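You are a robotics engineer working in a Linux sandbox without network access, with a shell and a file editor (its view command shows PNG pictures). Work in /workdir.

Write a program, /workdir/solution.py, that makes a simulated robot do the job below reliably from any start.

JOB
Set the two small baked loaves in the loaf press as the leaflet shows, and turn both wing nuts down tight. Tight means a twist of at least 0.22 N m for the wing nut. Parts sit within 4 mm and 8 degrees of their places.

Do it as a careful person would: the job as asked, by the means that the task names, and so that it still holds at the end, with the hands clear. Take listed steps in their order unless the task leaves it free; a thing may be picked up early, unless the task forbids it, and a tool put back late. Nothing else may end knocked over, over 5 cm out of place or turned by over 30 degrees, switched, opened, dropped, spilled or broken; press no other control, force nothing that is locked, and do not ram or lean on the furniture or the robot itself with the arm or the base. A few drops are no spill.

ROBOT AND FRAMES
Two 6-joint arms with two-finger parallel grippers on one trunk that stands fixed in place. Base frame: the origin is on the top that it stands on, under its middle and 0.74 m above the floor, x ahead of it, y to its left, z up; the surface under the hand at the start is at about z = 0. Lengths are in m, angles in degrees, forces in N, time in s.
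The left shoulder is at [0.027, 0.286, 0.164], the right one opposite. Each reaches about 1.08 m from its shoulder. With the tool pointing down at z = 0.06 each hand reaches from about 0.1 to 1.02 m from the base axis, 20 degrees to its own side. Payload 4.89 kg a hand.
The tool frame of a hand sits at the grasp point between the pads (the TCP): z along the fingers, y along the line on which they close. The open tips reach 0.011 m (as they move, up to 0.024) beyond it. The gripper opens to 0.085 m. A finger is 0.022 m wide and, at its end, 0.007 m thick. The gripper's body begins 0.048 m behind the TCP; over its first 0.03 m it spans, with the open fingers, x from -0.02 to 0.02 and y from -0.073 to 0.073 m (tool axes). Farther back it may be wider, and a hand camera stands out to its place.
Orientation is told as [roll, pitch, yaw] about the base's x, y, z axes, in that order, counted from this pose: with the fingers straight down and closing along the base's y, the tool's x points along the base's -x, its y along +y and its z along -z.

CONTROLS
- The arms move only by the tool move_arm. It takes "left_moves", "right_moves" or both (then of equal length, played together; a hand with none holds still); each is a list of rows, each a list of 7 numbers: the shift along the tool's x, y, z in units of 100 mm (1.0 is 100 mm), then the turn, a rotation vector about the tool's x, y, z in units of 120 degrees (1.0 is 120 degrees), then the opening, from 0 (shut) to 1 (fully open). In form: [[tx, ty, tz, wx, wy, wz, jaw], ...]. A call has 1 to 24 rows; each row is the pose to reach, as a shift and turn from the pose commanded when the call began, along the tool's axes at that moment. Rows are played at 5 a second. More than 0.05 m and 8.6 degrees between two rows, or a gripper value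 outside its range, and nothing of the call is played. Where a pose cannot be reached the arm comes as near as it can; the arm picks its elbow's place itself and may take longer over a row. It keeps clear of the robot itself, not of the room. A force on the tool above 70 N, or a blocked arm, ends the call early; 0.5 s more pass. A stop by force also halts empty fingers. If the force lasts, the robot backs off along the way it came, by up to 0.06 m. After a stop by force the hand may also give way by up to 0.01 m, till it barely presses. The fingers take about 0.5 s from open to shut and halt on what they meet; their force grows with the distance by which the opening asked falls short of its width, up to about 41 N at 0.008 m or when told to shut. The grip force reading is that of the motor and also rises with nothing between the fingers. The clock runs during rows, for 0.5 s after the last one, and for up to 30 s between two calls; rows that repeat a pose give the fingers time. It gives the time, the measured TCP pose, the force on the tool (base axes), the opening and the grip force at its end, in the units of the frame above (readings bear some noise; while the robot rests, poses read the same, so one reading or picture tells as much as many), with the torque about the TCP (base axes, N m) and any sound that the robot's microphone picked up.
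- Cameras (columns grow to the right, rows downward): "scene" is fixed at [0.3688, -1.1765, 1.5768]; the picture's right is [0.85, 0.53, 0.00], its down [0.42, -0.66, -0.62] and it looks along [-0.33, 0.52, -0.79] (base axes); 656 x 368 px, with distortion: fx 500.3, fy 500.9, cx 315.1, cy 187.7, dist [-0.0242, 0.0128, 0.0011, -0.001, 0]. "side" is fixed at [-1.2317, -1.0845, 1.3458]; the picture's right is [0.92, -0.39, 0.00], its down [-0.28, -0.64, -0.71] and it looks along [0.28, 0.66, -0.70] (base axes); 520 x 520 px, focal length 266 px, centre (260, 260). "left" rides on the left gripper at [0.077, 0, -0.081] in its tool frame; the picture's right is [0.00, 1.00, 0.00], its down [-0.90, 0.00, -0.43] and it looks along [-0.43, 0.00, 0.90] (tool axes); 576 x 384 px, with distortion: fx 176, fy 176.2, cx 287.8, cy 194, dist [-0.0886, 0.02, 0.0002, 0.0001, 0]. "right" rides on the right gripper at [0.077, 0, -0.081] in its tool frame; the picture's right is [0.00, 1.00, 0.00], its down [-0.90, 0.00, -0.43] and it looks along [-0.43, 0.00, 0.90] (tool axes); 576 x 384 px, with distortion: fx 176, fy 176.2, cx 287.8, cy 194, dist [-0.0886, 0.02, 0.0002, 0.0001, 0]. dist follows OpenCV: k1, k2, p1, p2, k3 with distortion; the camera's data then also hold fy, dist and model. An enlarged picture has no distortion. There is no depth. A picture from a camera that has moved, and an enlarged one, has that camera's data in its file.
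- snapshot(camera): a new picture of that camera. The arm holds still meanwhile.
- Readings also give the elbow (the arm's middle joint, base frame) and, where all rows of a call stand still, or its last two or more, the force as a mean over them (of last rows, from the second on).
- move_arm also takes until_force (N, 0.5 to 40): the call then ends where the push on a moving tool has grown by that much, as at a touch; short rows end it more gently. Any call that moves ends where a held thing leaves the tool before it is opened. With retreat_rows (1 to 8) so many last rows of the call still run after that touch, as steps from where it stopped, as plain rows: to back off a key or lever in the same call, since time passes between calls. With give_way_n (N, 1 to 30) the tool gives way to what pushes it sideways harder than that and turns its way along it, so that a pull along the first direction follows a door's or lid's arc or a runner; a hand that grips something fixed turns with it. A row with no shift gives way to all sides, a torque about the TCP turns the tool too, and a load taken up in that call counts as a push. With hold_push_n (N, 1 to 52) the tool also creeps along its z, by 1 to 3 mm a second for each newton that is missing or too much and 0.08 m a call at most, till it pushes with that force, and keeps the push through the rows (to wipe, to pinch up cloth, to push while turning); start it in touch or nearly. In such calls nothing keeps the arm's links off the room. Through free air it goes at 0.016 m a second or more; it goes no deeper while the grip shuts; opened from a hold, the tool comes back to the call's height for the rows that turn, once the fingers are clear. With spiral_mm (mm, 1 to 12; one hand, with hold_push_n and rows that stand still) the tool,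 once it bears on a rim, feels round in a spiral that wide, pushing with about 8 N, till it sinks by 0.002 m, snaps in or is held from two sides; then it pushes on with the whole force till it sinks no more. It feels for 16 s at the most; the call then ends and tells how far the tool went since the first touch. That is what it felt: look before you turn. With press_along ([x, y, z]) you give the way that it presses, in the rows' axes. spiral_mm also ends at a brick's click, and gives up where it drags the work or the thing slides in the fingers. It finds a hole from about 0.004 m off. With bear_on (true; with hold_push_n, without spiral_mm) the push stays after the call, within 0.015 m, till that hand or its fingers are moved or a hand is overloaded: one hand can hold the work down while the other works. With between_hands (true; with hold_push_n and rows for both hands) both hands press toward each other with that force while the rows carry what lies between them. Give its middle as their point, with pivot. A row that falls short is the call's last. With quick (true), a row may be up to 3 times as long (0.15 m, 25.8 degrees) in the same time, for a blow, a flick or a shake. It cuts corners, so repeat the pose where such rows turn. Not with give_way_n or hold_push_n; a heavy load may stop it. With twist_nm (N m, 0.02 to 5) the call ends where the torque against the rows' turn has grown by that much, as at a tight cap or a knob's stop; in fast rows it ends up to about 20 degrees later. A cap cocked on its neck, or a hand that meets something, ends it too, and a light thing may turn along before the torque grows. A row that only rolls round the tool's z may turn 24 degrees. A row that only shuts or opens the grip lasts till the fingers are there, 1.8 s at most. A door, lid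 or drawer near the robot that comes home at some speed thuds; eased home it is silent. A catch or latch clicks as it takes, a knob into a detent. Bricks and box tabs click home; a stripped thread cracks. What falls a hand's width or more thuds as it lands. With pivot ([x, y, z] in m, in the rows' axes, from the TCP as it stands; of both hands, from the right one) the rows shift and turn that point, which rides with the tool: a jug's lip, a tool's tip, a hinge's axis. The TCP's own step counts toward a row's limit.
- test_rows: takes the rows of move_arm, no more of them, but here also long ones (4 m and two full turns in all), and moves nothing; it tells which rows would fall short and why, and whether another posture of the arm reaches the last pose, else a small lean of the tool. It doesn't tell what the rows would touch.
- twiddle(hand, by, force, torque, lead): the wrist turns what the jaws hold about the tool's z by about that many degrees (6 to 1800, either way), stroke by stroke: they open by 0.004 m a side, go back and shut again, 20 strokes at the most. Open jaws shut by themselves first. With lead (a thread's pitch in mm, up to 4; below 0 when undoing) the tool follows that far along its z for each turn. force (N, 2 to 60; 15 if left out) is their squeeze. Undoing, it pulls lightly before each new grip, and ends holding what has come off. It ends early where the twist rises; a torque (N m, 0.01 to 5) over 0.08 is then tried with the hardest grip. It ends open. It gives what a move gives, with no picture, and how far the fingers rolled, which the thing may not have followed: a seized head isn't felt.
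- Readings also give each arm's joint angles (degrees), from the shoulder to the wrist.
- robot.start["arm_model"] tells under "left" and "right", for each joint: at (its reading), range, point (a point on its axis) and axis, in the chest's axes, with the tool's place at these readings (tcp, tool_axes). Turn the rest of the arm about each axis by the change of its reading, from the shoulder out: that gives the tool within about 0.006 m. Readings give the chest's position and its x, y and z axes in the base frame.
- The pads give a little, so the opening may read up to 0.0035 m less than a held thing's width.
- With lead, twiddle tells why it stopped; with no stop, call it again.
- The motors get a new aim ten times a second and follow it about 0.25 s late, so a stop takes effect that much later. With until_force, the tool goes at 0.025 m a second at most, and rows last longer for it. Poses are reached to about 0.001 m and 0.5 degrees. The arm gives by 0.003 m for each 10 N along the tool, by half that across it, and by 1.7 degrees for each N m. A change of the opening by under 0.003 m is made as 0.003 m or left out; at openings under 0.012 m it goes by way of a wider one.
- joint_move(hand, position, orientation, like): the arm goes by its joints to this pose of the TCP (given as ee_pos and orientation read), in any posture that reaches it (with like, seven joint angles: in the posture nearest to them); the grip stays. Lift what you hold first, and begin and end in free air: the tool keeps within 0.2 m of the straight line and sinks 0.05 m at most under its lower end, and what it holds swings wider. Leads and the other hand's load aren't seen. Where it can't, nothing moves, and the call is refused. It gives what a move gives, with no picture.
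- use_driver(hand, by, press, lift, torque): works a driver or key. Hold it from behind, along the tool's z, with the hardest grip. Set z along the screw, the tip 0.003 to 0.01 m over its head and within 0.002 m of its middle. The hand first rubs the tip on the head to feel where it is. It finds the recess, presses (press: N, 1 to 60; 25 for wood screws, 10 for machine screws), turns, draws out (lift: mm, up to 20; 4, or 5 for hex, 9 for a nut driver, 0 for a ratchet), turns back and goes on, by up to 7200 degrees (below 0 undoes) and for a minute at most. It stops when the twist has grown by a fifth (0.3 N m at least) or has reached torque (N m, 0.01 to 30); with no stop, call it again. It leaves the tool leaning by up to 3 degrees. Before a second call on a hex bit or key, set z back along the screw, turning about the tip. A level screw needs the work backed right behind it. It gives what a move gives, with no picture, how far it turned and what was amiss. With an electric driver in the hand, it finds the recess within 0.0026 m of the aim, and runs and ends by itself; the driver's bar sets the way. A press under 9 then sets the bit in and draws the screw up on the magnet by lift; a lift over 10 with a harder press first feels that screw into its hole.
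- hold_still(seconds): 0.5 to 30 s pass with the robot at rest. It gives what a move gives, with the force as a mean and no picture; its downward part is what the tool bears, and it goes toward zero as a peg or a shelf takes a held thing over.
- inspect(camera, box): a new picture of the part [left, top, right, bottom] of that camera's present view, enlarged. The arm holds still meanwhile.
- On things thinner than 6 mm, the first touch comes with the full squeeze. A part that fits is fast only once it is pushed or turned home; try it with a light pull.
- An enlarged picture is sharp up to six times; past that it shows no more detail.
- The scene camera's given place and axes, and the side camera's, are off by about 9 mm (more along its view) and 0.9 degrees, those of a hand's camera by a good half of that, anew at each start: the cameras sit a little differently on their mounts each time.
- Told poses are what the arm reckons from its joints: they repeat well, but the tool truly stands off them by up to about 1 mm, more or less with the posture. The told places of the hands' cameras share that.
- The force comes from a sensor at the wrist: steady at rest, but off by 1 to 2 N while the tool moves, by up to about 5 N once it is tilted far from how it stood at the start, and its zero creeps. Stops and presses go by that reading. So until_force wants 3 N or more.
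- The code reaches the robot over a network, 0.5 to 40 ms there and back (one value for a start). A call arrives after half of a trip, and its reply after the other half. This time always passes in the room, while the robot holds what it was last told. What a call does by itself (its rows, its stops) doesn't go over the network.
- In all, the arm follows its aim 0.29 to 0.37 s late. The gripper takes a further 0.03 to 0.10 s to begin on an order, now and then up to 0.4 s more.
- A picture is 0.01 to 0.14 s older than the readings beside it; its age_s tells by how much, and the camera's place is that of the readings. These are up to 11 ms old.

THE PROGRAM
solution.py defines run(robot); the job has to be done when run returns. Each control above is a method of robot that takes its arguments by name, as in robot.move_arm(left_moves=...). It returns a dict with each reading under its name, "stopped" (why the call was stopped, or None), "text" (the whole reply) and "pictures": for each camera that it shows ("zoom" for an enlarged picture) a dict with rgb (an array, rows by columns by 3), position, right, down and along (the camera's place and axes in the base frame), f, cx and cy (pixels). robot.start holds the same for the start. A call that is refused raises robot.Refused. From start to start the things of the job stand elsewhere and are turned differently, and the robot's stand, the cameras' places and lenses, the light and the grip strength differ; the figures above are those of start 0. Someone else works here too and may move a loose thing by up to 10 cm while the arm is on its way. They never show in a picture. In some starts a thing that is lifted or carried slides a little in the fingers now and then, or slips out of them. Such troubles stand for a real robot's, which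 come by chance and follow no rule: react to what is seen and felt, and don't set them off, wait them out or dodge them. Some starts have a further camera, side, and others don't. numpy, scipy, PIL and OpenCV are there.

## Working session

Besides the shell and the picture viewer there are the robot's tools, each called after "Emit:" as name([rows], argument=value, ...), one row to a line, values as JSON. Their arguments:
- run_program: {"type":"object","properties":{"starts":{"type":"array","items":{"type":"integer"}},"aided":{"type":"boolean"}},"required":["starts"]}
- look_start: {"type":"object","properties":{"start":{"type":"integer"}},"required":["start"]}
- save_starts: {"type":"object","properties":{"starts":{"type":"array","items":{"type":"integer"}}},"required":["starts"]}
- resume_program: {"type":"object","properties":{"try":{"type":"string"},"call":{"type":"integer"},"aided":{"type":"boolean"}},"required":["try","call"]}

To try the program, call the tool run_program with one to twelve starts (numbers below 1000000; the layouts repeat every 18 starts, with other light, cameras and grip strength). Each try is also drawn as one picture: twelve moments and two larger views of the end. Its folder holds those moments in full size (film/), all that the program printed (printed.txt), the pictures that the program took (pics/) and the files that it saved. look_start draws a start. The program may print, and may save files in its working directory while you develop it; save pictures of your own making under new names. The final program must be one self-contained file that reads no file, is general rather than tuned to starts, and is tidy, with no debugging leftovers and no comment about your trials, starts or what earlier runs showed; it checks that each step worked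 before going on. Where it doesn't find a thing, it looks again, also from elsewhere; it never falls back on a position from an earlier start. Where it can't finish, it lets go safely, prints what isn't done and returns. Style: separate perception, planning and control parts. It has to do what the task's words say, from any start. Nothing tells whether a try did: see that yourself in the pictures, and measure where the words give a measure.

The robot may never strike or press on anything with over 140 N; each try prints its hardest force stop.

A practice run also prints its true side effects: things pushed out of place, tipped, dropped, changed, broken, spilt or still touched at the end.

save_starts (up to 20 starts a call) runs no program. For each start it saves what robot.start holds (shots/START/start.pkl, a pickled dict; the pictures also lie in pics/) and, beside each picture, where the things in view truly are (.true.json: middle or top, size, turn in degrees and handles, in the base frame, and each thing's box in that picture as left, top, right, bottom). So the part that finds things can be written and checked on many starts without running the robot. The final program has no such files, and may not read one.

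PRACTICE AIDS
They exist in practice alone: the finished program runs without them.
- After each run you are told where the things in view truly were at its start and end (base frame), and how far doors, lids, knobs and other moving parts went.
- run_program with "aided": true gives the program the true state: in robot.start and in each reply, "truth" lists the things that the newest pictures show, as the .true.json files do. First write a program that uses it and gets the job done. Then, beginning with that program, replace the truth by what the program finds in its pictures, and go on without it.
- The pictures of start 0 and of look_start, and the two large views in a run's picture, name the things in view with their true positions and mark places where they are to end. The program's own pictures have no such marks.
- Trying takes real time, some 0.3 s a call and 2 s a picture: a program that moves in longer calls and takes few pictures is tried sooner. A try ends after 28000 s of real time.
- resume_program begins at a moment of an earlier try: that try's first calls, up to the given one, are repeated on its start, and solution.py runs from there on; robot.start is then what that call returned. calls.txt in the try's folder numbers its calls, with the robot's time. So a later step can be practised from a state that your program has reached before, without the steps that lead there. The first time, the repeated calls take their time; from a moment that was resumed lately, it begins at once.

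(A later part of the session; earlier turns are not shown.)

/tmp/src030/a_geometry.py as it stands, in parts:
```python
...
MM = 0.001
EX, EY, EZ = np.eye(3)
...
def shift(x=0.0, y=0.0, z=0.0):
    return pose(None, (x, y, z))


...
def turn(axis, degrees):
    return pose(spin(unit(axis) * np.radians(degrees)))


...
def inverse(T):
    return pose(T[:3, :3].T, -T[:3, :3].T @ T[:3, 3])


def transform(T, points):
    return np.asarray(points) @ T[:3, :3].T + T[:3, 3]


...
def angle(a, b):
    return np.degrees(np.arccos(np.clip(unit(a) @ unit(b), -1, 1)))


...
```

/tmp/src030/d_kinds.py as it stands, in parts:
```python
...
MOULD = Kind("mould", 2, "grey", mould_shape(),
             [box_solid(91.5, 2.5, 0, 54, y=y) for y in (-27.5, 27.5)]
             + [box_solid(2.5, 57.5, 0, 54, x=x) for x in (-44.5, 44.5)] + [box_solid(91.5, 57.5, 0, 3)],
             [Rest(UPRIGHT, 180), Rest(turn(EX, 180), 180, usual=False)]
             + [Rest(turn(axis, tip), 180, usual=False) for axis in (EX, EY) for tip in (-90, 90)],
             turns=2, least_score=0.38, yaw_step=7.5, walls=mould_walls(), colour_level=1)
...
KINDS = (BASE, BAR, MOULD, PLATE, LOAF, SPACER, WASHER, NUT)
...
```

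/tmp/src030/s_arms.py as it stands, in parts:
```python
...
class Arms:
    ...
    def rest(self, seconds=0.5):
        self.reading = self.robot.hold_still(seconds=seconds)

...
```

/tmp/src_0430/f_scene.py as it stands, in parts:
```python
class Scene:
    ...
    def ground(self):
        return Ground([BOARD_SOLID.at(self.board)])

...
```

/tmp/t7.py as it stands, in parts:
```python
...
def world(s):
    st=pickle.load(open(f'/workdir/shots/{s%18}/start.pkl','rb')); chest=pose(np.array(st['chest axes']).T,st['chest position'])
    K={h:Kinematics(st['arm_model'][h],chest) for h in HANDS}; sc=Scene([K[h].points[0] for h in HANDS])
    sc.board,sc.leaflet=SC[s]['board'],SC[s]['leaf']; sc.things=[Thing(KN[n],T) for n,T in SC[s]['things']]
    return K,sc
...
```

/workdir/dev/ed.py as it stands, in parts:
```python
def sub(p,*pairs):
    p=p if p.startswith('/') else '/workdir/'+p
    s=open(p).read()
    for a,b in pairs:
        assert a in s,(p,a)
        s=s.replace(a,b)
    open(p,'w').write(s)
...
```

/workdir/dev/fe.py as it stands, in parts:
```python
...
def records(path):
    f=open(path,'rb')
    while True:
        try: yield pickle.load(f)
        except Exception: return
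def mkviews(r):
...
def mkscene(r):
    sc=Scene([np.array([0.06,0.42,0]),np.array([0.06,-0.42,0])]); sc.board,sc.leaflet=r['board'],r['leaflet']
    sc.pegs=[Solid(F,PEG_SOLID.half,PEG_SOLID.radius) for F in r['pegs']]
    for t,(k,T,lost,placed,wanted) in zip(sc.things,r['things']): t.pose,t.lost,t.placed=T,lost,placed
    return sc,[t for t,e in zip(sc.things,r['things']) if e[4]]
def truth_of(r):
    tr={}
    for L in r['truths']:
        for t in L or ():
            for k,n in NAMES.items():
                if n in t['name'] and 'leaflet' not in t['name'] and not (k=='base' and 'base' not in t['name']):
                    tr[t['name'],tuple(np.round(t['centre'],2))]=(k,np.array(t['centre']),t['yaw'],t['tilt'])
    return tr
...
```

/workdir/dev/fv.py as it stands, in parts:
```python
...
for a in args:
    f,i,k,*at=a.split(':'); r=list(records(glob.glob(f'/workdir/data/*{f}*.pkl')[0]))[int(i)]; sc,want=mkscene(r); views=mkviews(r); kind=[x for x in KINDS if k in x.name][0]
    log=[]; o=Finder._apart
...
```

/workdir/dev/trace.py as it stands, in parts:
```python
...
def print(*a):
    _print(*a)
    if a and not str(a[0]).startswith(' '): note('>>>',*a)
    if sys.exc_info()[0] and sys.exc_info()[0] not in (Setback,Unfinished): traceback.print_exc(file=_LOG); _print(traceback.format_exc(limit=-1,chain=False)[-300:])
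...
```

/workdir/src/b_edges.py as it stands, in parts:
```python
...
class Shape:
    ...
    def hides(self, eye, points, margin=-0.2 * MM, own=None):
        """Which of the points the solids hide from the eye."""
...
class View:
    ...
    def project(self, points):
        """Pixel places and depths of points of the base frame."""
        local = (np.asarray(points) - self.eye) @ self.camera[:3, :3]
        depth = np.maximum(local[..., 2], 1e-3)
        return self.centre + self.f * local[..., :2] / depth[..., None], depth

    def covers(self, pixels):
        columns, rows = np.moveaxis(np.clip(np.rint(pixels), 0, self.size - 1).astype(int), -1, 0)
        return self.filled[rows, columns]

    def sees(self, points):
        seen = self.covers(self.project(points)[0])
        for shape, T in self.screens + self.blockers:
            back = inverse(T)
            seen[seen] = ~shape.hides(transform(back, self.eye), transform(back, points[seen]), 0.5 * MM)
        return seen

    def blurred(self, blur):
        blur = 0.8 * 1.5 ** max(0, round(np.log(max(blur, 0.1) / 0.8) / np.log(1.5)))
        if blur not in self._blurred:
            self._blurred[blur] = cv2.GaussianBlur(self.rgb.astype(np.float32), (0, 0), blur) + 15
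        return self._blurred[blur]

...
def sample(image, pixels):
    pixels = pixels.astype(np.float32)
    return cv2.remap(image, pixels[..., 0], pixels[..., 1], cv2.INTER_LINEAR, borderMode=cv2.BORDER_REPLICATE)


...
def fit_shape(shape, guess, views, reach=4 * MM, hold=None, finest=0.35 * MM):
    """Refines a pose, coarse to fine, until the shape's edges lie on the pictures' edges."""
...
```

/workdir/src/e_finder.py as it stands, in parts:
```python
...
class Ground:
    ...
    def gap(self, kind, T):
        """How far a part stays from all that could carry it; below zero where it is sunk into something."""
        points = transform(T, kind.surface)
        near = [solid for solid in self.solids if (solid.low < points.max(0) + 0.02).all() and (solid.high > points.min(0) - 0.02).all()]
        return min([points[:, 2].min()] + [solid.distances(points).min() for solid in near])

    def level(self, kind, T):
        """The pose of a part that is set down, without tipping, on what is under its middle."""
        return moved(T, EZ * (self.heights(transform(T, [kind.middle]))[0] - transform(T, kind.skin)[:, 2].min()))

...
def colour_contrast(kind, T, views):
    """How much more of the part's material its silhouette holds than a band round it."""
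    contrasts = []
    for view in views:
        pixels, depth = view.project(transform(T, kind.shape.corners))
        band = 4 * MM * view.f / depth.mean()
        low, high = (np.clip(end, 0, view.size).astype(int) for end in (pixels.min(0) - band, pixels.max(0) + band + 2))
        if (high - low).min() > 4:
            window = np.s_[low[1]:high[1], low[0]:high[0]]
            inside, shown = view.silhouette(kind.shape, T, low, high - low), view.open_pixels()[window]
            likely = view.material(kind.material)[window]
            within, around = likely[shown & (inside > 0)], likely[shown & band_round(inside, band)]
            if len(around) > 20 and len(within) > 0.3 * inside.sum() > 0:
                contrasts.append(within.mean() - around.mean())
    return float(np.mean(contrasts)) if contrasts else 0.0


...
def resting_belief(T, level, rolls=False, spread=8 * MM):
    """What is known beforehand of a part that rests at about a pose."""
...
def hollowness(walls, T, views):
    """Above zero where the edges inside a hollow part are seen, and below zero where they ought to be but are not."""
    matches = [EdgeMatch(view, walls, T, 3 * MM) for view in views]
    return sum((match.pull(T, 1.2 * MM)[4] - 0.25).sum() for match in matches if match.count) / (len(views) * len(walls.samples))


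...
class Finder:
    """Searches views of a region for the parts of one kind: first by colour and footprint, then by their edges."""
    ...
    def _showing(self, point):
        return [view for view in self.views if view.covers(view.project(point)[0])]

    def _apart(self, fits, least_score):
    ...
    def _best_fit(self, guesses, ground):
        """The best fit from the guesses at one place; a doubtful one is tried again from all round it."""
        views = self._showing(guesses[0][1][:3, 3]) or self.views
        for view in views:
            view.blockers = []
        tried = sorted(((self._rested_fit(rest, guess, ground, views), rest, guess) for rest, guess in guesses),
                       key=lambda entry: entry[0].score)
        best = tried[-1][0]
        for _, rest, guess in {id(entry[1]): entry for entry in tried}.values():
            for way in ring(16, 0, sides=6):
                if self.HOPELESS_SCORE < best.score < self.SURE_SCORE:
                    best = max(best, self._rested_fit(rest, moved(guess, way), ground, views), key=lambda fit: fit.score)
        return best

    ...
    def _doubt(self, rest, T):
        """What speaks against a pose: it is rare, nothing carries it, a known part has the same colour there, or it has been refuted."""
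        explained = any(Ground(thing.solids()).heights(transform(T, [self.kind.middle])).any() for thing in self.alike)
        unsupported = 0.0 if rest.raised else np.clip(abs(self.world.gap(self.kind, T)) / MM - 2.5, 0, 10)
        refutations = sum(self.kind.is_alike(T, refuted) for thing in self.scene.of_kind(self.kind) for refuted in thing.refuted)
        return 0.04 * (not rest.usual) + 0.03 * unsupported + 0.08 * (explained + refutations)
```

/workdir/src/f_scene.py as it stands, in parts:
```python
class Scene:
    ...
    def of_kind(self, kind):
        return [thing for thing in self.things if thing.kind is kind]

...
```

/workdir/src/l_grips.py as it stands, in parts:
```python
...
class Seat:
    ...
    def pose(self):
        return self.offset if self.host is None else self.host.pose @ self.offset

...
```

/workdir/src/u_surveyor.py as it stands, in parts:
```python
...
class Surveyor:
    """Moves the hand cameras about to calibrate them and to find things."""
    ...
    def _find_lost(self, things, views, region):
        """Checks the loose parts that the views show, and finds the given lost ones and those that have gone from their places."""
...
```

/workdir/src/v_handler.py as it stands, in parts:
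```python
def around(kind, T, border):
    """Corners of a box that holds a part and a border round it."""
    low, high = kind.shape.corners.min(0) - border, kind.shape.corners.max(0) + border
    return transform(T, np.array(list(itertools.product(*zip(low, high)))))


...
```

```bash
cd /workdir; cat > /tmp/s5.py <<'EOF'
import sys; sys.argv=['x']
exec(open('/workdir/dev/fe.py').read())
W=MOULD.walls
wall=np.array([(x,s*26.4,z) for s in (-1,1) for x in np.linspace(-36,36,10) for z in (12,22,32,42)]+[(s*43.3,y,z) for s in (-1,1) for y in np.linspace(-19,19,6) for z in (12,22,32,42)])*MM
floor=np.array([(x,y,4) for x in np.linspace(-37,37,12) for y in np.linspace(-20,20,7)])*MM
def feats(T,v):
    eye=transform(inverse(T),v.eye); out=[]
    for P in (wall,floor):
        P=transform(T,P[~W.hides(eye,P)]); P=P[v.sees(P)] if len(P) else P
        out.append(np.log(sample(v.blurred(1),v.project(P)[0][None])[0].mean(1)) if len(P)>5 else None)
    return None if out[0] is None or out[1] is None else np.median(out[1])-np.median(out[0])
rows=[];ims=[];lab=[]
for path in sorted(glob.glob('/workdir/data/0*.pkl')):
    for i,r in enumerate(records(path)):
        want=[e[0] for e in r['things'] if e[4]]
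        if 'mould' not in want: continue
        views=mkviews(r)
        for k,c,yaw,tilt in truth_of(r).values():
            if k!='mould' or 20<tilt<160 or c[2]>0.05: continue
            vs=[v for v in views if v.covers(v.project(c)[0])]
            if not vs: continue
            for v in vs: v.blockers=[]
            g=shift(*c)@turn(EZ,yaw)@shift(z=-.027)
            f=fit_shape(MOULD.shape,g,vs,6*MM,resting_belief(g,min(tilt,180-tilt)<1))
            if f.score<.35: continue
            F=[feats(f.pose,v) for v in vs]; F=[x for x in F if x is not None]
            rows.append((os.path.basename(path)[:-4],i,tilt,round(f.score,2),round(hollowness(W,f.pose,vs),2),np.round(F,2)))
up=[r for r in rows if r[2]<90]; print(len(up))
for r in sorted(up,key=lambda r:r[4])[:12]: print(r)
print()
for r in sorted(up,key=lambda r:np.mean(r[5]))[:12]: print(r)
print(np.percentile([r[4] for r in up],[10,50,90]),np.percentile([np.mean(r[5]) for r in up if len(r[5])],[10,50,90]))
for r in rows:
    if r[2]>90: print(r)
EOF
time python3 /tmp/s5.py 2>&1 | sed 's/np.float64//g'
```

```text
138
('027_start69', 7, 16, 0.39, (0.01), array([0.04, 0.19], dtype=float32))
('027_start69', 2, 16, 0.39, (0.02), array([0.01, 0.18], dtype=float32))
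('027_start69', 4, 16, 0.38, (0.02), array([0.06, 0.2 ], dtype=float32))
('027_start69', 1, 16, 0.38, (0.03), array([0.06, 0.2 ], dtype=float32))
('027_start69', 5, 16, 0.39, (0.03), array([0.04, 0.21], dtype=float32))
('017_start54', 1, 14, 0.46, (0.07), array([0.66, 0.44], dtype=float32))
('017_start54', 2, 14, 0.49, (0.1), array([0.7 , 0.47], dtype=float32))
('027_start59', 0, 15, 0.58, (0.1), array([0.92, 0.74], dtype=float32))
('030_start95', 1, 15, 0.37, (0.1), array([0.15, 0.08], dtype=float32))
('017_start67', 0, 17, 0.55, (0.11), array([0.91, 1.21], dtype=float32))
('030_start95', 0, 15, 0.62, (0.14), array([1.19, 0.88], dtype=float32))
('032_start121', 0, 17, 0.58, (0.14), array([0.67, 1.18], dtype=float32))

('027_start69', 2, 16, 0.39, (0.02), array([0.01, 0.18], dtype=float32))
('027_start69', 7, 16, 0.39, (0.01), array([0.04, 0.19], dtype=float32))
('030_start95', 1, 15, 0.37, (0.1), array([0.15, 0.08], dtype=float32))
('027_start69', 5, 16, 0.39, (0.03), array([0.04, 0.21], dtype=float32))
('027_start69', 1, 16, 0.38, (0.03), array([0.06, 0.2 ], dtype=float32))
('027_start69', 4, 16, 0.38, (0.02), array([0.06, 0.2 ], dtype=float32))
('027_start54', 0, 0, 0.66, (0.29), array([0.38, 0.42], dtype=float32))
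('017_start54', 0, 0, 0.66, (0.28), array([0.39, 0.44], dtype=float32))
('017_start64', 2, 0, 0.63, (0.21), array([0.5 , 0.34], dtype=float32))
('030_start101', 0, 0, 0.57, (0.23), array([0.62, 0.31], dtype=float32))
('017_start65', 0, 0, 0.56, (0.2), array([0.51, 0.46], dtype=float32))
('030_start98', 0, 0, 0.65, (0.21), array([0.42, 0.67], dtype=float32))
[0.157 0.24  0.29 ] [0.564  0.8175 1.0065]
('030_start98', 4, 171, 0.41, (-0.12), array([ 0.2 , -0.21,  0.14], dtype=float32))
real	0m14.300s
user	0m13.690s
sys	0m0.553s
```

```bash
cd /workdir; cat > /tmp/s6.py <<'EOF'
import sys; args=sys.argv[1:]; sys.argv=['x']
exec(open('/workdir/dev/fe.py').read())
for a in args:
    f,i,k,at=a.split(':'); r=list(records(glob.glob(f'/workdir/data/*{f}*.pkl')[0]))[int(i)]; sc,want=mkscene(r); views=mkviews(r); kind=[x for x in KINDS if k in x.name][0]; c=np.array([float(x) for x in at.split(',')])/1e3
    oj=judged; od=Finder._doubt; last=[None]
    def judged(kd,fit,vs):
        out=oj(kd,fit,vs)
        last[0]=None
        if kd is kind and np.hypot(*(transform(fit.pose,kd.middle)-c)[:2])<.015 and out.score>.4: last[0]=f"{(transform(fit.pose,kd.middle)*1e3).round()} tilt {angle(fit.pose[:3,2],EZ):.0f} edge {fit.score:.2f} seen {fit.seen:.2f} col {colour_contrast(kd,fit.pose,vs):.2f} hollow {hollowness(kd.walls,fit.pose,vs) if kd.walls else 0:.2f} -> {out.score:.2f}"
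        return out
    def d(s,rest,T):
        x=od(s,rest,T)
        if last[0]: print(last[0],f'doubt {x:.2f} gap {s.world.gap(s.kind,T)*1e3:.1f}')
        return x
    Finder._doubt=d
    KINDS0=KINDS; KINDS=KINDS[:KINDS.index(kind)+1] if False else tuple(x for j,x in enumerate(KINDS0) if j<=[y.name for y in KINDS0].index(kind.name))
    print(a); Surveyor(type('M',(),dict(load=None)),None,sc)._find_lost(want,views,r['region']); judged=oj; Finder._doubt=od; KINDS=KINDS0
EOF
python3 /tmp/s6.py 030_start98:0:mould:370,190,39 030_start98:3:mould:385,106,46 032_start116:0:plate:497,-363,27 | uniq | awk '!s[$0]++'
```

```text
030_start98:0:mould:370,190,39
[370. 190.  39.] tilt 0 edge 0.55 seen 0.70 col 0.53 hollow 0.11 -> 0.67 doubt 0.00 gap -0.5
[370. 190.  39.] tilt 0 edge 0.54 seen 0.70 col 0.53 hollow 0.11 -> 0.67 doubt 0.00 gap -0.5
[370. 190.  39.] tilt 180 edge 0.55 seen 1.00 col 0.80 hollow 0.00 -> 0.73 doubt 0.04 gap -0.3
[369. 189.  40.] tilt 90 edge 0.36 seen 1.00 col 0.74 hollow -0.00 -> 0.59 doubt 0.04 gap -1.3
[369. 189.  40.] tilt 90 edge 0.36 seen 1.00 col 0.74 hollow -0.00 -> 0.58 doubt 0.04 gap -1.2
[371. 190.  41.] tilt 89 edge 0.31 seen 1.00 col 0.80 hollow -0.00 -> 0.58 doubt 0.04 gap -0.3
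[369. 189.  40.] tilt 90 edge 0.31 seen 1.00 col 0.76 hollow -0.00 -> 0.57 doubt 0.04 gap -0.7
[370. 189.  40.] tilt 90 edge 0.29 seen 1.00 col 0.78 hollow 0.00 -> 0.56 doubt 0.04 gap -0.7
030_start98:3:mould:385,106,46
[387. 109.  39.] tilt 0 edge 0.24 seen 1.00 col 0.78 hollow -0.10 -> 0.47 doubt 0.13 gap -6.9
[387. 109.  39.] tilt 0 edge 0.24 seen 1.00 col 0.78 hollow -0.10 -> 0.46 doubt 0.13 gap -6.9
[388. 109.  39.] tilt 0 edge 0.26 seen 1.00 col 0.77 hollow -0.11 -> 0.47 doubt 0.13 gap -6.8
[387. 109.  39.] tilt 0 edge 0.25 seen 1.00 col 0.77 hollow -0.10 -> 0.47 doubt 0.13 gap -6.9
[387. 109.  39.] tilt 0 edge 0.26 seen 1.00 col 0.76 hollow -0.10 -> 0.47 doubt 0.13 gap -6.9
[387. 109.  39.] tilt 1 edge 0.27 seen 1.00 col 0.78 hollow -0.11 -> 0.47 doubt 0.13 gap -6.9
[388. 108.  39.] tilt 0 edge 0.31 seen 1.00 col 0.78 hollow -0.11 -> 0.50 doubt 0.13 gap -6.9
[388. 109.  39.] tilt 180 edge 0.33 seen 1.00 col 0.78 hollow 0.00 -> 0.59 doubt 0.17 gap -6.9
[387. 107.  40.] tilt 91 edge 0.35 seen 1.00 col 0.70 hollow -0.00 -> 0.55 doubt 0.15 gap -6.2
[387. 107.  40.] tilt 91 edge 0.35 seen 1.00 col 0.69 hollow -0.00 -> 0.55 doubt 0.15 gap -6.2
[387. 107.  40.] tilt 91 edge 0.34 seen 1.00 col 0.70 hollow -0.00 -> 0.55 doubt 0.15 gap -6.2
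[386. 108.  41.] tilt 89 edge 0.33 seen 1.00 col 0.72 hollow 0.00 -> 0.56 doubt 0.17 gap -6.9
[387. 108.  41.] tilt 89 edge 0.33 seen 1.00 col 0.72 hollow 0.00 -> 0.56 doubt 0.17 gap -7.0
[386. 108.  41.] tilt 89 edge 0.33 seen 1.00 col 0.71 hollow 0.00 -> 0.56 doubt 0.17 gap -6.9
[386. 108.  41.] tilt 89 edge 0.34 seen 1.00 col 0.72 hollow 0.00 -> 0.56 doubt 0.17 gap -6.9
[386. 108.  41.] tilt 89 edge 0.32 seen 1.00 col 0.71 hollow 0.00 -> 0.55 doubt 0.17 gap -7.0
[387. 108.  41.] tilt 89 edge 0.33 seen 1.00 col 0.72 hollow 0.00 -> 0.56 doubt 0.17 gap -6.9
[387. 108.  40.] tilt 91 edge 0.34 seen 1.00 col 0.71 hollow -0.00 -> 0.56 doubt 0.15 gap -6.3
[387. 108.  40.] tilt 91 edge 0.35 seen 1.00 col 0.70 hollow -0.00 -> 0.56 doubt 0.15 gap -6.3
[386. 108.  41.] tilt 91 edge 0.30 seen 1.00 col 0.70 hollow -0.00 -> 0.53 doubt 0.16 gap -6.5
[385. 107.  41.] tilt 90 edge 0.21 seen 1.00 col 0.61 hollow -0.00 -> 0.43 doubt 0.16 gap -6.5
[386. 107.  41.] tilt 91 edge 0.30 seen 1.00 col 0.68 hollow -0.00 -> 0.52 doubt 0.16 gap -6.4
[389. 106.  39.] tilt 180 edge 0.15 seen 1.00 col 0.70 hollow 0.00 -> 0.44 doubt 0.17 gap -7.0
[388. 108.  39.] tilt 180 edge 0.33 seen 1.00 col 0.78 hollow 0.00 -> 0.59 doubt 0.17 gap -6.8
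[387. 108.  39.] tilt 180 edge 0.29 seen 1.00 col 0.76 hollow 0.00 -> 0.55 doubt 0.17 gap -7.0
[385. 106.  46.] tilt 9 edge 0.35 seen 1.00 col 0.86 hollow -0.07 -> 0.56 doubt 0.00 gap -2.7
[385. 106.  46.] tilt 9 edge 0.35 seen 1.00 col 0.86 hollow -0.07 -> 0.56 doubt 0.01 gap -2.7
[388. 108.  43.] tilt 8 edge 0.33 seen 1.00 col 0.86 hollow -0.10 -> 0.53 doubt 0.10 gap -5.7
[389. 105.  35.] tilt 173 edge 0.37 seen 1.00 col 0.70 hollow 0.00 -> 0.57 doubt 0.14 gap -6.0
[389. 105.  35.] tilt 173 edge 0.37 seen 1.00 col 0.69 hollow 0.00 -> 0.57 doubt 0.14 gap -6.0
[386. 106.  43.] tilt 91 edge 0.45 seen 1.00 col 0.78 hollow -0.00 -> 0.66 doubt 0.17 gap -6.8
[386. 107.  43.] tilt 91 edge 0.39 seen 1.00 col 0.78 hollow -0.00 -> 0.62 doubt 0.15 gap -6.1
[387. 107.  43.] tilt 92 edge 0.40 seen 1.00 col 0.77 hollow -0.00 -> 0.62 doubt 0.14 gap -5.7
[386. 106.  43.] tilt 91 edge 0.45 seen 1.00 col 0.78 hollow -0.00 -> 0.66 doubt 0.17 gap -6.7
[386. 106.  43.] tilt 89 edge 0.48 seen 1.00 col 0.77 hollow 0.00 -> 0.67 doubt 0.17 gap -6.7
[385. 108.  52.] tilt 57 edge 0.13 seen 1.00 col 0.68 hollow -0.01 -> 0.41 doubt 0.11 gap -4.9
[393. 108.  41.] tilt 75 edge 0.49 seen 1.00 col 0.73 hollow 0.00 -> 0.66 doubt 0.17 gap -6.8
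[386. 106.  43.] tilt 89 edge 0.49 seen 1.00 col 0.78 hollow 0.00 -> 0.68 doubt 0.17 gap -6.8
[386. 106.  43.] tilt 89 edge 0.50 seen 1.00 col 0.78 hollow 0.00 -> 0.69 doubt 0.16 gap -6.4
[386. 106.  43.] tilt 89 edge 0.49 seen 1.00 col 0.77 hollow 0.00 -> 0.68 doubt 0.17 gap -6.7
[386. 107.  48.] tilt 53 edge 0.13 seen 1.00 col 0.66 hollow -0.00 -> 0.41 doubt 0.15 gap -6.3
[386. 106.  45.] tilt 92 edge 0.30 seen 1.00 col 0.58 hollow -0.00 -> 0.47 doubt 0.19 gap -7.4
[386. 106.  46.] tilt 92 edge 0.31 seen 1.00 col 0.59 hollow -0.00 -> 0.48 doubt 0.16 gap -6.5
[386. 106.  46.] tilt 92 edge 0.31 seen 1.00 col 0.59 hollow -0.00 -> 0.48 doubt 0.16 gap -6.6
[386. 106.  46.] tilt 92 edge 0.31 seen 1.00 col 0.60 hollow -0.00 -> 0.48 doubt 0.16 gap -6.4
[386. 105.  49.] tilt 88 edge 0.27 seen 1.00 col 0.63 hollow 0.00 -> 0.48 doubt 0.14 gap -6.0
[386. 106.  47.] tilt 88 edge 0.29 seen 1.00 col 0.60 hollow 0.00 -> 0.47 doubt 0.16 gap -6.4
[386. 106.  49.] tilt 88 edge 0.29 seen 1.00 col 0.61 hollow 0.00 -> 0.48 doubt 0.16 gap -6.5
[386. 106.  49.] tilt 88 edge 0.29 seen 1.00 col 0.61 hollow 0.00 -> 0.48 doubt 0.15 gap -6.3
[384. 105.  87.] tilt 88 edge 0.26 seen 1.00 col 0.54 hollow 0.00 -> 0.42 doubt 0.34 gap 17.2
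[387. 105.  60.] tilt 85 edge 0.23 seen 1.00 col 0.61 hollow 0.00 -> 0.44 doubt 0.10 gap -4.5
[391. 107.  49.] tilt 76 edge 0.32 seen 1.00 col 0.69 hollow 0.00 -> 0.53 doubt 0.18 gap -7.2
[385. 111.  57.] tilt 88 edge 0.26 seen 1.00 col 0.51 hollow 0.00 -> 0.41 doubt 0.14 gap -6.0
[382. 105.  55.] tilt 88 edge 0.23 seen 1.00 col 0.59 hollow 0.00 -> 0.44 doubt 0.16 gap -6.3
[380. 104.  66.] tilt 85 edge 0.24 seen 1.00 col 0.54 hollow 0.00 -> 0.42 doubt 0.04 gap -1.8
[388.  92.  47.] tilt 87 edge 0.25 seen 1.00 col 0.56 hollow 0.00 -> 0.43 doubt 0.14 gap -5.9
[383. 105.  82.] tilt 76 edge 0.53 seen 1.00 col 0.61 hollow 0.00 -> 0.62 doubt 0.28 gap 10.4
[389.  93.  53.] tilt 85 edge 0.22 seen 1.00 col 0.58 hollow -0.00 -> 0.42 doubt 0.14 gap -6.0
[387.  99.  72.] tilt 75 edge 0.39 seen 1.00 col 0.56 hollow -0.00 -> 0.51 doubt 0.04 gap -0.0
[386. 106.  67.] tilt 94 edge 0.19 seen 1.00 col 0.65 hollow -0.01 -> 0.44 doubt 0.04 gap -0.2
[384. 106.  47.] tilt 95 edge 0.22 seen 1.00 col 0.58 hollow -0.00 -> 0.42 doubt 0.18 gap -7.1
[383. 106.  53.] tilt 96 edge 0.22 seen 1.00 col 0.57 hollow -0.00 -> 0.41 doubt 0.17 gap -6.7
[385. 106.  45.] tilt 94 edge 0.23 seen 1.00 col 0.61 hollow -0.01 -> 0.44 doubt 0.21 gap -8.2
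[384.  93.  53.] tilt 95 edge 0.28 seen 1.00 col 0.56 hollow -0.01 -> 0.44 doubt 0.14 gap -6.0
[394. 108.  43.] tilt 164 edge 0.17 seen 1.00 col 0.68 hollow 0.00 -> 0.44 doubt 0.17 gap -6.7
[389. 107.  38.] tilt 170 edge 0.29 seen 1.00 col 0.77 hollow 0.00 -> 0.56 doubt 0.17 gap -6.7
[388. 109.  39.] tilt 180 edge 0.33 seen 1.00 col 0.78 hollow 0.00 -> 0.58 doubt 0.17 gap -6.9
[388. 108.  39.] tilt 180 edge 0.33 seen 1.00 col 0.78 hollow 0.00 -> 0.58 doubt 0.17 gap -6.9
[388. 108.  39.] tilt 180 edge 0.33 seen 1.00 col 0.78 hollow 0.00 -> 0.59 doubt 0.17 gap -6.9
[387. 109.  39.] tilt 0 edge 0.25 seen 1.00 col 0.78 hollow -0.10 -> 0.47 doubt 0.13 gap -6.9
[387. 109.  39.] tilt 0 edge 0.26 seen 1.00 col 0.77 hollow -0.10 -> 0.47 doubt 0.13 gap -6.9
[386. 112.  40.] tilt 10 edge 0.22 seen 1.00 col 0.64 hollow -0.04 -> 0.42 doubt 0.12 gap -6.6
[387. 109.  39.] tilt 1 edge 0.27 seen 1.00 col 0.78 hollow -0.11 -> 0.48 doubt 0.13 gap -6.9
[385. 106.  46.] tilt 9 edge 0.35 seen 1.00 col 0.86 hollow -0.07 -> 0.57 doubt 0.00 gap -2.4
[385. 106.  46.] tilt 9 edge 0.35 seen 1.00 col 0.86 hollow -0.07 -> 0.57 doubt 0.00 gap -2.5
[389. 107.  42.] tilt 96 edge 0.37 seen 1.00 col 0.74 hollow -0.00 -> 0.59 doubt 0.17 gap -6.9
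[386. 107.  43.] tilt 92 edge 0.39 seen 1.00 col 0.78 hollow -0.00 -> 0.62 doubt 0.14 gap -6.0
[386. 106.  43.] tilt 91 edge 0.43 seen 1.00 col 0.78 hollow -0.00 -> 0.65 doubt 0.17 gap -6.8
[386. 107.  43.] tilt 92 edge 0.39 seen 1.00 col 0.78 hollow -0.00 -> 0.62 doubt 0.15 gap -6.0
[386. 106.  43.] tilt 91 edge 0.45 seen 1.00 col 0.79 hollow -0.00 -> 0.66 doubt 0.17 gap -6.9
[393. 108.  41.] tilt 75 edge 0.49 seen 1.00 col 0.73 hollow 0.00 -> 0.66 doubt 0.17 gap -7.0
[393. 108.  41.] tilt 75 edge 0.49 seen 1.00 col 0.73 hollow 0.00 -> 0.66 doubt 0.17 gap -6.9
[386. 108.  41.] tilt 89 edge 0.33 seen 1.00 col 0.71 hollow 0.00 -> 0.55 doubt 0.17 gap -6.9
[386. 106.  43.] tilt 89 edge 0.48 seen 1.00 col 0.77 hollow 0.00 -> 0.67 doubt 0.17 gap -7.0
[393. 108.  41.] tilt 75 edge 0.50 seen 1.00 col 0.74 hollow 0.00 -> 0.67 doubt 0.17 gap -6.7
[386. 108.  41.] tilt 90 edge 0.29 seen 1.00 col 0.67 hollow 0.00 -> 0.51 doubt 0.17 gap -6.9
[384. 108.  42.] tilt 88 edge 0.22 seen 1.00 col 0.59 hollow 0.00 -> 0.42 doubt 0.16 gap -6.6
[386. 106.  43.] tilt 89 edge 0.48 seen 1.00 col 0.77 hollow 0.00 -> 0.67 doubt 0.16 gap -6.7
[386. 106.  43.] tilt 89 edge 0.48 seen 1.00 col 0.77 hollow 0.00 -> 0.67 doubt 0.17 gap -6.9
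[387. 108.  41.] tilt 89 edge 0.33 seen 1.00 col 0.71 hollow 0.00 -> 0.56 doubt 0.17 gap -6.9
032_start116:0:plate:497,-363,27
[ 497. -363.   26.] tilt 0 edge 0.45 seen 1.00 col 0.91 hollow 0.00 -> 0.67 doubt 0.00 gap 0.0
[ 497. -363.   26.] tilt 0 edge 0.45 seen 1.00 col 0.91 hollow 0.00 -> 0.67 doubt 0.00 gap 0.1
[ 500. -364.   26.] tilt 0 edge 0.22 seen 1.00 col 0.74 hollow 0.00 -> 0.50 doubt 0.00 gap -0.0
[ 500. -364.   26.] tilt 131 edge 0.34 seen 1.00 col 0.63 hollow 0.00 -> 0.52 doubt 0.04 gap 0.3
[ 492. -359.   27.] tilt 149 edge 0.25 seen 1.00 col 0.61 hollow 0.00 -> 0.45 doubt 0.04 gap -0.1
[ 496. -362.    8.] tilt 172 edge 0.80 seen 1.00 col 0.86 hollow 0.00 -> 0.88 doubt 0.17 gap -6.8
[ 494. -359.   28.] tilt 149 edge 0.20 seen 1.00 col 0.58 hollow 0.00 -> 0.41 doubt 0.04 gap 0.2
[ 494. -362.   27.] tilt 149 edge 0.26 seen 1.00 col 0.57 hollow 0.00 -> 0.44 doubt 0.04 gap -0.1
[ 500. -365.   25.] tilt 139 edge 0.55 seen 1.00 col 0.71 hollow 0.00 -> 0.69 doubt 0.04 gap -1.4
[ 495. -361.   26.] tilt 180 edge 0.25 seen 1.00 col 0.55 hollow 0.00 -> 0.42 doubt 0.04 gap -0.1
[ 495. -363.   25.] tilt 152 edge 0.37 seen 1.00 col 0.62 hollow 0.00 -> 0.53 doubt 0.05 gap -2.9
[ 500. -365.   25.] tilt 139 edge 0.55 seen 1.00 col 0.70 hollow 0.00 -> 0.68 doubt 0.04 gap -1.4
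[ 495. -361.   21.] tilt 143 edge 0.36 seen 1.00 col 0.51 hollow 0.00 -> 0.48 doubt 0.14 gap -5.8
[ 493. -359.   26.] tilt 180 edge 0.37 seen 1.00 col 0.65 hollow 0.00 -> 0.55 doubt 0.04 gap -0.1
[ 495. -363.   24.] tilt 152 edge 0.36 seen 1.00 col 0.62 hollow 0.00 -> 0.53 doubt 0.05 gap -3.0
[ 495. -361.   18.] tilt 151 edge 0.39 seen 1.00 col 0.55 hollow 0.00 -> 0.51 doubt 0.14 gap -5.8
```

```bash
cd /workdir; cat > /tmp/e5.py <<'EOF'
exec(open('/workdir/dev/ed.py').read())
sub('src/e_finder.py',
('''    contrasts = []
''','''    contrasts, weights = [], []
'''),
('''                contrasts.append(within.mean() - around.mean())
    return float(np.mean(contrasts)) if contrasts else 0.0''','''                contrasts.append(within.mean() - around.mean())
                weights.append(len(within) * (depth.mean() / view.f) ** 2)  # the area in sight
    return float(np.average(contrasts, weights=weights)) if contrasts else 0.0'''),
('''        return [view for view in self.views if view.covers(view.project(point)[0])]
''','''        """The views in which nothing but other parts may hide a point."""
        for view in self.views:
            view.blockers = []
        return [view for view in self.views if view.sees(point[None])[0]]
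'''),
('''        views = self._showing(guesses[0][1][:3, 3]) or self.views
        for view in views:
            view.blockers = []
''','''        views = self._showing(transform(ground.level(self.kind, guesses[0][1]), self.kind.middle)) or self.views
'''),
('''        return 0.04 * (not rest.usual) + 0.03 * unsupported''','''        untouched = all(thing.pose is None for thing in self.scene.of_kind(self.kind))
        return (0.12 if untouched else 0.04) * (not rest.usual) + 0.04 * unsupported'''))
EOF
python3 /tmp/e5.py; for i in $(seq 0 17); do python3 lst.py $i; done | grep -i "nut\|plate\|mould\|loaf" | grep -o "tilt [0-9]*\|t[0-9]\+" | sort | uniq -c | sort -k1nr | head -20; export OMP_NUM_THREADS=1 OPENBLAS_NUM_THREADS=1; nohup python3 dev/fe.py 030_ 032_start10 032_start11 > /tmp/o1.txt 2>&1 &
cd /workdir; export OMP_NUM_THREADS=1 OPENBLAS_NUM_THREADS=1; nohup python3 dev/fe.py 032_start12 027_ 017_:survey > /tmp/o2.txt 2>&1 &
sleep 1; echo started
```

```text
started
```

```bash
cd /workdir; cat src/a_geometry.py; sed -n 1,17p src/b_edges.py; cat src/m_kinematics.py src/n_room.py src/o_paths.py
```

```text
import collections
import functools
import itertools
from dataclasses import dataclass, replace

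import cv2
import numpy as np
from scipy import ndimage
from scipy.linalg import block_diag
from scipy.spatial import ConvexHull
from scipy.spatial.transform import Rotation

# ======================================================================================
# Geometry. Poses are 4 x 4 matrices, lengths are in metres and angles in degrees.
# ======================================================================================

MM = 0.001
EX, EY, EZ = np.eye(3)
HANDS = ("left", "right")
DOWN = np.diag([-1.0, 1.0, -1.0, 1.0])  # the tool with its fingers straight down
FULL_OPENING = 0.085
ROW_STEP, ROW_TURN = 0.04, 8.0


def unit(v):
    v = np.asarray(v, float)
    return v / np.maximum(np.linalg.norm(v, axis=-1, keepdims=True), 1e-12)


def pose(rotation=None, position=(0, 0, 0)):
    T = np.eye(4)
    if rotation is not None:
        T[:3, :3] = rotation
    T[:3, 3] = position
    return T


def shift(x=0.0, y=0.0, z=0.0):
    return pose(None, (x, y, z))


def spin(vector):
    """Rotation matrix of a rotation vector in radians."""
    return cv2.Rodrigues(np.asarray(vector, float))[0]


def turn(axis, degrees):
    return pose(spin(unit(axis) * np.radians(degrees)))


def rotation_vector(R):
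    return Rotation.from_matrix(R[:3, :3]).as_rotvec()


def inverse(T):
    return pose(T[:3, :3].T, -T[:3, :3].T @ T[:3, 3])


def transform(T, points):
    return np.asarray(points) @ T[:3, :3].T + T[:3, 3]


def moved(T, offset):
    return pose(T[:3, :3], T[:3, 3] + offset)


def nudged(T, step):
    """The pose shifted by step[:3] and turned about its own origin by step[3:] (radians)."""
    return pose(spin(step[3:]) @ T[:3, :3], T[:3, 3] + step[:3])


def difference(A, B):
    """The step that nudges pose B onto pose A."""
    return np.r_[A[:3, 3] - B[:3, 3], rotation_vector(A[:3, :3] @ B[:3, :3].T)]


def distance(A, B):
    return float(np.linalg.norm(A[:3, 3] - B[:3, 3]))


def angle(a, b):
    return np.degrees(np.arccos(np.clip(unit(a) @ unit(b), -1, 1)))


def turn_between(A, B):
    return np.degrees(np.linalg.norm(difference(A, B)[3:]))


def aligning(a, b):
    """The smallest rotation that takes direction a to direction b."""
    axis = np.cross(unit(a), unit(b))
    if np.linalg.norm(axis) < 1e-9:
        axis = np.cross(a, EX + 0.3 * EY)
    return turn(axis, angle(a, b))


def heading(direction):
    return np.degrees(np.arctan2(direction[1], direction[0]))


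def unspun(T, like):
    """The pose turned about its own z until its x is nearest to that of another pose."""
    return T @ turn(EZ, heading(T[:3, :3].T @ like[:3, 0]))


def other(hand):
    return HANDS[hand == "left"]


def string_of_balls(first, last, radius, count):
    """Rows of x, y, z and radius: balls evenly spaced from one centre to another."""
    return np.c_[np.linspace(first, last, count), np.full(count, radius)]


def sparse(points, spacing):
    """The first of the points in each cell of a grid."""
    return points[np.unique(np.round(points / spacing), axis=0, return_index=True)[1]]


def blend(A, B, shares):
    """Poses at the given shares of the straight way from A to B."""
    step = difference(B, A)
    return np.array([nudged(A, share * step) for share in shares])


class Solid:
    """A box with rounded upright edges, for keeping clear of; fully rounded it is a cylinder."""

    def __init__(self, frame, half, radius=0.0):
        self.frame, self.half, self.radius = frame, np.array(half, float), radius
        extent = np.abs(frame[:3, :3]) @ self.half
        self.low, self.high = frame[:3, 3] - extent, frame[:3, 3] + extent

    def at(self, T):
        return Solid(T @ self.frame, self.half, self.radius)

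    def distances(self, points):
        x, y, z = (np.abs((points - self.frame[:3, 3]) @ self.frame[:3, :3]) - self.half).T
        x, y = x + self.radius, y + self.radius
        side = np.hypot(np.maximum(x, 0), np.maximum(y, 0)) + np.minimum(np.maximum(x, y), 0) - self.radius
        return np.hypot(np.maximum(side, 0), np.maximum(z, 0)) + np.minimum(np.maximum(side, z), 0)

    def tops(self, points):
        """The heights at which upright lines through the points leave it, or zero where they miss it."""
        up = self.frame[2, :3] + 1e-9
        middle, reach = (self.frame[:3, 3] - points) @ self.frame[:3, :3] / up, np.abs(self.half / up)
        enter, leave = (middle - reach).max(1), (middle + reach).min(1)
        return np.where(self.distances(points + np.outer(enter + leave, EZ / 2)) < 0, points[:, 2] + leave, 0.0)


# ======================================================================================
# Perception: pictures, and fitting a known shape to their edges
# ======================================================================================

PLAIN_GREEN = (-0.19, -0.29)
HUE_SPREAD = 0.05
MATERIALS = {  # the range of each material's hue, counted from the hue of the green board
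    "green": ((-0.01, -0.02), (0.02, 0.02)),
    "blue": ((-0.03, 0.39), (0.08, 0.32)),
    "grey": ((0.13, 0.33), (0.28, 0.11)),
    "crust": ((0.43, 0.13), (0.64, -0.06)),
    "wood": ((0.34, 0.04), (0.54, -0.38)),
}




# ======================================================================================
# Planning: the arms' kinematics and the room that they take
# ======================================================================================

def spins(axis, radians):
    """Rotation matrices about one axis, for an array of angles."""
    K = np.cross(axis, np.eye(3)).T
    a = np.asarray(radians)[..., None, None]
    return np.eye(3) + np.sin(a) * K + (1 - np.cos(a)) * (K @ K)


def swing(axis, a, b):
    """The angles in radians about the axis that take directions a towards directions b."""
    return np.arctan2(np.cross(a, b) @ axis, (a * b).sum(-1) - (a @ axis) * (b @ axis))


def rotated(R, v):
    return (R @ np.asarray(v)[..., None])[..., 0]


class Kinematics:
    """Closed-form model of a six-joint arm with its elbow up, from the axes that the robot tells."""
    WRIST_BENDS = (20, 160)
    JOINT_MARGIN = 3.0

    def __init__(self, model, chest):
        self.joints = [i for i, axis in enumerate(model["axis"]) if np.any(axis)]
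        self.rest = np.array(model["at"])[self.joints]
        self.limits = np.array(model["range"])[self.joints] + [self.JOINT_MARGIN, -self.JOINT_MARGIN]
        self.limits[4] = self.WRIST_BENDS
        self.points = transform(chest, np.array(model["point"])[self.joints])
        self.axes = unit(np.array(model["axis"])[self.joints] @ chest[:3, :3].T)
        self.tool = chest @ pose(Rotation.from_matrix(np.array(model["tool_axes"]).T).as_matrix(), model["tcp"])
        self.wrist = self.points[4] + self.axes[4] * ((self.points[5] - self.points[4]) @ self.axes[4])
        self.link_of_ball, self.balls = self._link_balls()

    def _link_balls(self):
        foot, shoulder, elbow, hinge, knuckle = self.points[:5]
        inward = unit(knuckle - hinge)
        upper = elbow + inward * ((shoulder - elbow) @ inward)
        links = [(0, foot - 0.1 * EZ, foot + 0.02 * EZ, 0.06, 4),
                 (1, shoulder - 0.1 * inward, shoulder + 0.02 * inward, 0.06, 4), (1, shoulder, upper, 0.05, 12),
                 (2, elbow + 0.02 * inward, elbow + 0.14 * inward, 0.055, 4), (2, elbow, hinge, 0.038, 13),
                 (3, hinge - 0.02 * inward, knuckle, 0.04, 5), (4, knuckle, self.wrist, 0.04, 4)]
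        owners = np.concatenate([[link] * count for link, *_, count in links])
        return owners, np.vstack([string_of_balls(*link[1:]) for link in links])

    def motions(self, angles):
        """How each link has moved from its rest, for rows of joint angles: shape (rows, 6, 4, 4)."""
        turns = np.radians(np.atleast_2d(angles) - self.rest)
        chain = np.tile(np.eye(4), (len(turns), 6, 1, 1))
        for i in range(6):
            R = spins(self.axes[i], turns[:, i])
            chain[:, i, :3, :3], chain[:, i, :3, 3] = R, self.points[i] - R @ self.points[i]
            if i:
                chain[:, i] = chain[:, i - 1] @ chain[:, i]
        return chain

    def poses(self, angles):
        return self.motions(angles)[:, 5] @ self.tool

    def link_centres(self, angles):
        motions = self.motions(angles)[:, self.link_of_ball]
        return rotated(motions[..., :3, :3], self.balls[:, :3]) + motions[..., :3, 3]

    def solve(self, poses):
        """Joint angles for a stack of tool poses, and which of them the arm reaches."""
        (foot, shoulder, elbow, hinge), (up, side, _, hinge_axis, bend_axis, roll_axis) = self.points[:4], self.axes
        motion = poses @ inverse(self.tool)
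        R = motion[:, :3, :3]
        wrist = R @ self.wrist + motion[:, :3, 3] - foot
        height, offset = wrist @ up, (self.wrist - foot) @ side
        ahead = np.cross(side, up) * np.sign(np.cross(side, up) @ (self.wrist - foot))
        reach_squared = (wrist ** 2).sum(1) - height ** 2 - offset ** 2
        planar = np.sqrt(np.abs(reach_squared))[:, None] * ahead + offset * side + height[:, None] * up
        pan = swing(up, planar, wrist)
        R = spins(up, -pan) @ R
        pitch = swing(side, bend_axis, np.cross(side, R @ roll_axis) * np.sign(np.cross(side, roll_axis) @ bend_axis))
        R = spins(side, -pitch) @ R
        bend = swing(bend_axis, roll_axis, R @ roll_axis)
        roll = swing(roll_axis, bend_axis, spins(bend_axis, -bend) @ R @ bend_axis)
        span = foot + planar - spins(side, pitch) @ (self.wrist - hinge) - shoulder
        upper, fore, span = (v - (v @ side)[..., None] * side for v in (elbow - shoulder, hinge - elbow, span))
        cosine = ((span ** 2).sum(1) - upper @ upper - fore @ fore) / (2 * np.linalg.norm(upper) * np.linalg.norm(fore))
        flex = np.arccos(np.clip(cosine, -1, 1)) - swing(side, upper, fore)
        lift = swing(side, upper + spins(side, flex) @ fore, span)
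        turns = np.c_[pan, lift, flex, (pitch - lift - flex) * np.sign(hinge_axis @ side), bend, roll]
        middle = self.limits.mean(1)
        angles = (self.rest + np.degrees(turns) - middle + 180) % 360 - 180 + middle
        within = ((angles >= self.limits[:, 0]) & (angles <= self.limits[:, 1])).all(1)
        return angles, within & (reach_squared > 0.05 ** 2) & (np.abs(cosine) < 0.97)


@functools.lru_cache(256)
def hand_balls(gap):
    """Balls that fill the gripper at an opening, in the tool frame: those of its body, then the fingers'."""
    y, z = gap / 2 / MM, finger_reach(gap) / MM
    body = [(0, 0, -120, 42), (0, 0, -155, 41), (0, 0, -190, 41), (0, 0, -225, 44), (0, 0, -260, 46),
            (80, 0, -99, 20), (52, 0, -115, 13), (-42, 0, -96, 18), (-42, 0, -112, 18),
            (0, 9, -68, 21), (0, -9, -68, 21), (0, 24, -88, 21), (0, -24, -88, 21)]
    finger = [(x, y + 3.5, z - back, 3.7) for x in (-7.5, 0, 7.5) for back in (3.7, 10, 17, 25, 33)]
    finger += [(x, y + out, z, 0) for x in (-10.5, 10.5) for out in (0, 7)]
    finger += [(0, y + 7, z - back, 7) for back in (13, 24, 35)]
    for x in (-1, 1):
        finger += list(string_of_balls((5 * x, y + 25, z - 51), (5 * x, 61, -85), 10, 4))
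        finger += list(string_of_balls((11 * x, y + 9, z - 46), (11 * x, 13, -77), 9, 4))
    return MM * np.array(body), MM * np.vstack([finger, np.array(finger) * [1, -1, 1, 1]])


class Room:
    """The solids and balls that a moving arm has to keep clear of."""
    FAR = 0.03

    def __init__(self, solids, balls):
        self.solids, self.balls = solids, balls

    def clearance(self, centres, radii, floor=0.0):
        """For each row of balls, its least distance from anything in the room, up to FAR."""
        gaps = np.minimum(centres[..., 2] - radii - floor, self.FAR)
        low, high = centres.min((0, 1)) - radii.max() - self.FAR, centres.max((0, 1)) + radii.max() + self.FAR
        radii = np.broadcast_to(radii, gaps.shape)
        for solid in self.solids:
            if (solid.low < high).all() and (solid.high > low).all():
                near = centres[..., 2] - radii < solid.high[2] + self.FAR
                gaps[near] = np.minimum(gaps[near], solid.distances(centres[near]) - radii[near])
        for ball in self.balls:
            if (ball[:3] - ball[3] < high).all() and (ball[:3] + ball[3] > low).all():
                gaps = np.minimum(gaps, np.linalg.norm(centres - ball[:3], axis=-1) - ball[3] - radii)
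        return gaps.min(1)


def placed_balls(poses, balls):
    return np.einsum("nij,mj->nmi", poses[:, :3, :3], balls[:, :3]) + poses[:, None, :3, 3]


def ball_gaps(centres, radii, other_centres, other_radii):
    """Row by row, the least distance between two sets of balls."""
    squares = (centres ** 2).sum(-1)[:, :, None] + (other_centres ** 2).sum(-1)[:, None] - 2 * centres @ other_centres.swapaxes(1, 2)
    return (np.sqrt(np.abs(squares)) - radii[:, None] - other_radii).min((1, 2))


@functools.lru_cache(1)
def open_hand_balls():
    """A few balls that fill the fully open hand: those of the gripper, then those of the wrist behind it."""
    body, fingers = hand_balls(FULL_OPENING)
    balls = np.vstack([body, fingers[fingers[:, 3] > 5 * MM]])
    return balls[balls[:, 2] > -0.14], balls[balls[:, 2] <= -0.14]


class Reach:
    """Tells where one arm can go in a room."""
    ARM_MARGIN, BODY_MARGIN = 16 * MM, 2 * MM
    SELF_MARGIN = 26 * MM  # the robot will not bring its own parts any nearer to each other
    BLOCKED = -2 * MM

    def __init__(self, kinematics, room, floor):
        self.kinematics, self.room = kinematics, room
        self.floor = floor  # the height that the hand and its load have to stay above

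    def check(self, poses, gap, load=None):
        """Joint angles and clearances of a stack of tool poses; the clearance is -1 where out of reach."""
        angles, reached = self.kinematics.solve(poses)
        clearance = np.where(reached, Room.FAR, -1.0)
        body, fingers = hand_balls(round(gap, 3))
        for balls in (fingers, body + [0, 0, 0, self.BODY_MARGIN], load):
            alive = clearance > self.BLOCKED
            if balls is not None and alive.any():
                gaps = self.room.clearance(placed_balls(poses[alive], balls), balls[:, 3], self.floor)
                clearance[alive] = np.minimum(clearance[alive], gaps)
        alive = clearance > self.BLOCKED
        if alive.any():
            clearance[alive] = np.minimum(clearance[alive], self._arm_clearance(angles[alive], poses[alive], load))
        return angles, clearance

    def _arm_clearance(self, angles, poses, load):
        """How far the arm's links stay from the room, from each other and from the hand and its load."""
        arm = self.kinematics
        link, centres, radii = arm.link_of_ball, arm.link_centres(angles), arm.balls[:, 3]
        gripper, wrist = open_hand_balls()
        pairs = [(placed_balls(poses, gripper), gripper[:, 3] + self.SELF_MARGIN, link < 4),
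                 (placed_balls(poses, wrist), wrist[:, 3] + self.SELF_MARGIN, link < 2),
                 (centres[:, link > 2], radii[link > 2] + self.SELF_MARGIN + 8 * MM, link < 2)]
        if load is not None:
            pairs.append((placed_balls(poses, load[::4]), load[::4, 3] + self.ARM_MARGIN, link < 4))
        gaps = [ball_gaps(places, sizes, centres[:, near], radii[near]) for places, sizes, near in pairs]
        return np.min(gaps + [self.room.clearance(centres[:, link > 0], radii[link > 0] + self.ARM_MARGIN)], 0)


def arm_balls(kinematics, angles):
    """Balls that the other arm has to keep out of, in the base frame."""
    hand = np.vstack(open_hand_balls())
    centres = np.vstack([kinematics.link_centres(angles)[0], placed_balls(kinematics.poses(angles), hand)[0]])
    return np.c_[centres, np.r_[kinematics.balls[:, 3], hand[:, 3]] + Reach.SELF_MARGIN]


def load_balls(kind, in_hand):
    """Points all over a held part, in the tool frame."""
    points = sparse(kind.skin, 8 * MM)
    return np.c_[transform(in_hand, points), np.full(len(points), 2 * MM)]


def eased(rows):
    """Shares of a way, row by row, that start and end at half speed."""
    steps = np.ones(int(np.ceil(max(rows, 1))) + 1)
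    steps[[0, -1]] = 0.5
    return np.cumsum(steps) / steps.sum()


def straight(A, B, step=ROW_STEP):
    return list(blend(A, B, eased(max(distance(A, B) / step, turn_between(A, B) / ROW_TURN))))


def by_joints(kinematics, first, last):
    """Rows of tool poses along the way on which all joints turn evenly."""
    probe = kinematics.poses(np.linspace(first, last, 13))
    rate = max(max(distance(A, B) / ROW_STEP, turn_between(A, B) / ROW_TURN) for A, B in zip(probe, probe[1:]))
    return list(kinematics.poses(first + (last - first) * eased(12 * rate)[:, None]))


def thinned(path, count):
    """At most count poses of a path, evenly spread and ending with its last."""
    return [path[i] for i in np.unique(np.linspace(len(path) - 1, 0, count, endpoint=False).round().astype(int))]


def nearest_on_path(path, T):
    """The pose on a path of rows that is nearest to T."""
    best = []
    for A, B in zip(path, path[1:]):
        way, offset = (difference(end, A) * [1, 1, 1, 0.1, 0.1, 0.1] for end in (B, T))
        share = np.clip(offset @ way / max(way @ way, 1e-12), 0, 1)
        best.append((np.linalg.norm(offset - share * way), blend(A, B, [share])[0]))
    return min(best, key=lambda entry: entry[0])[1]
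```

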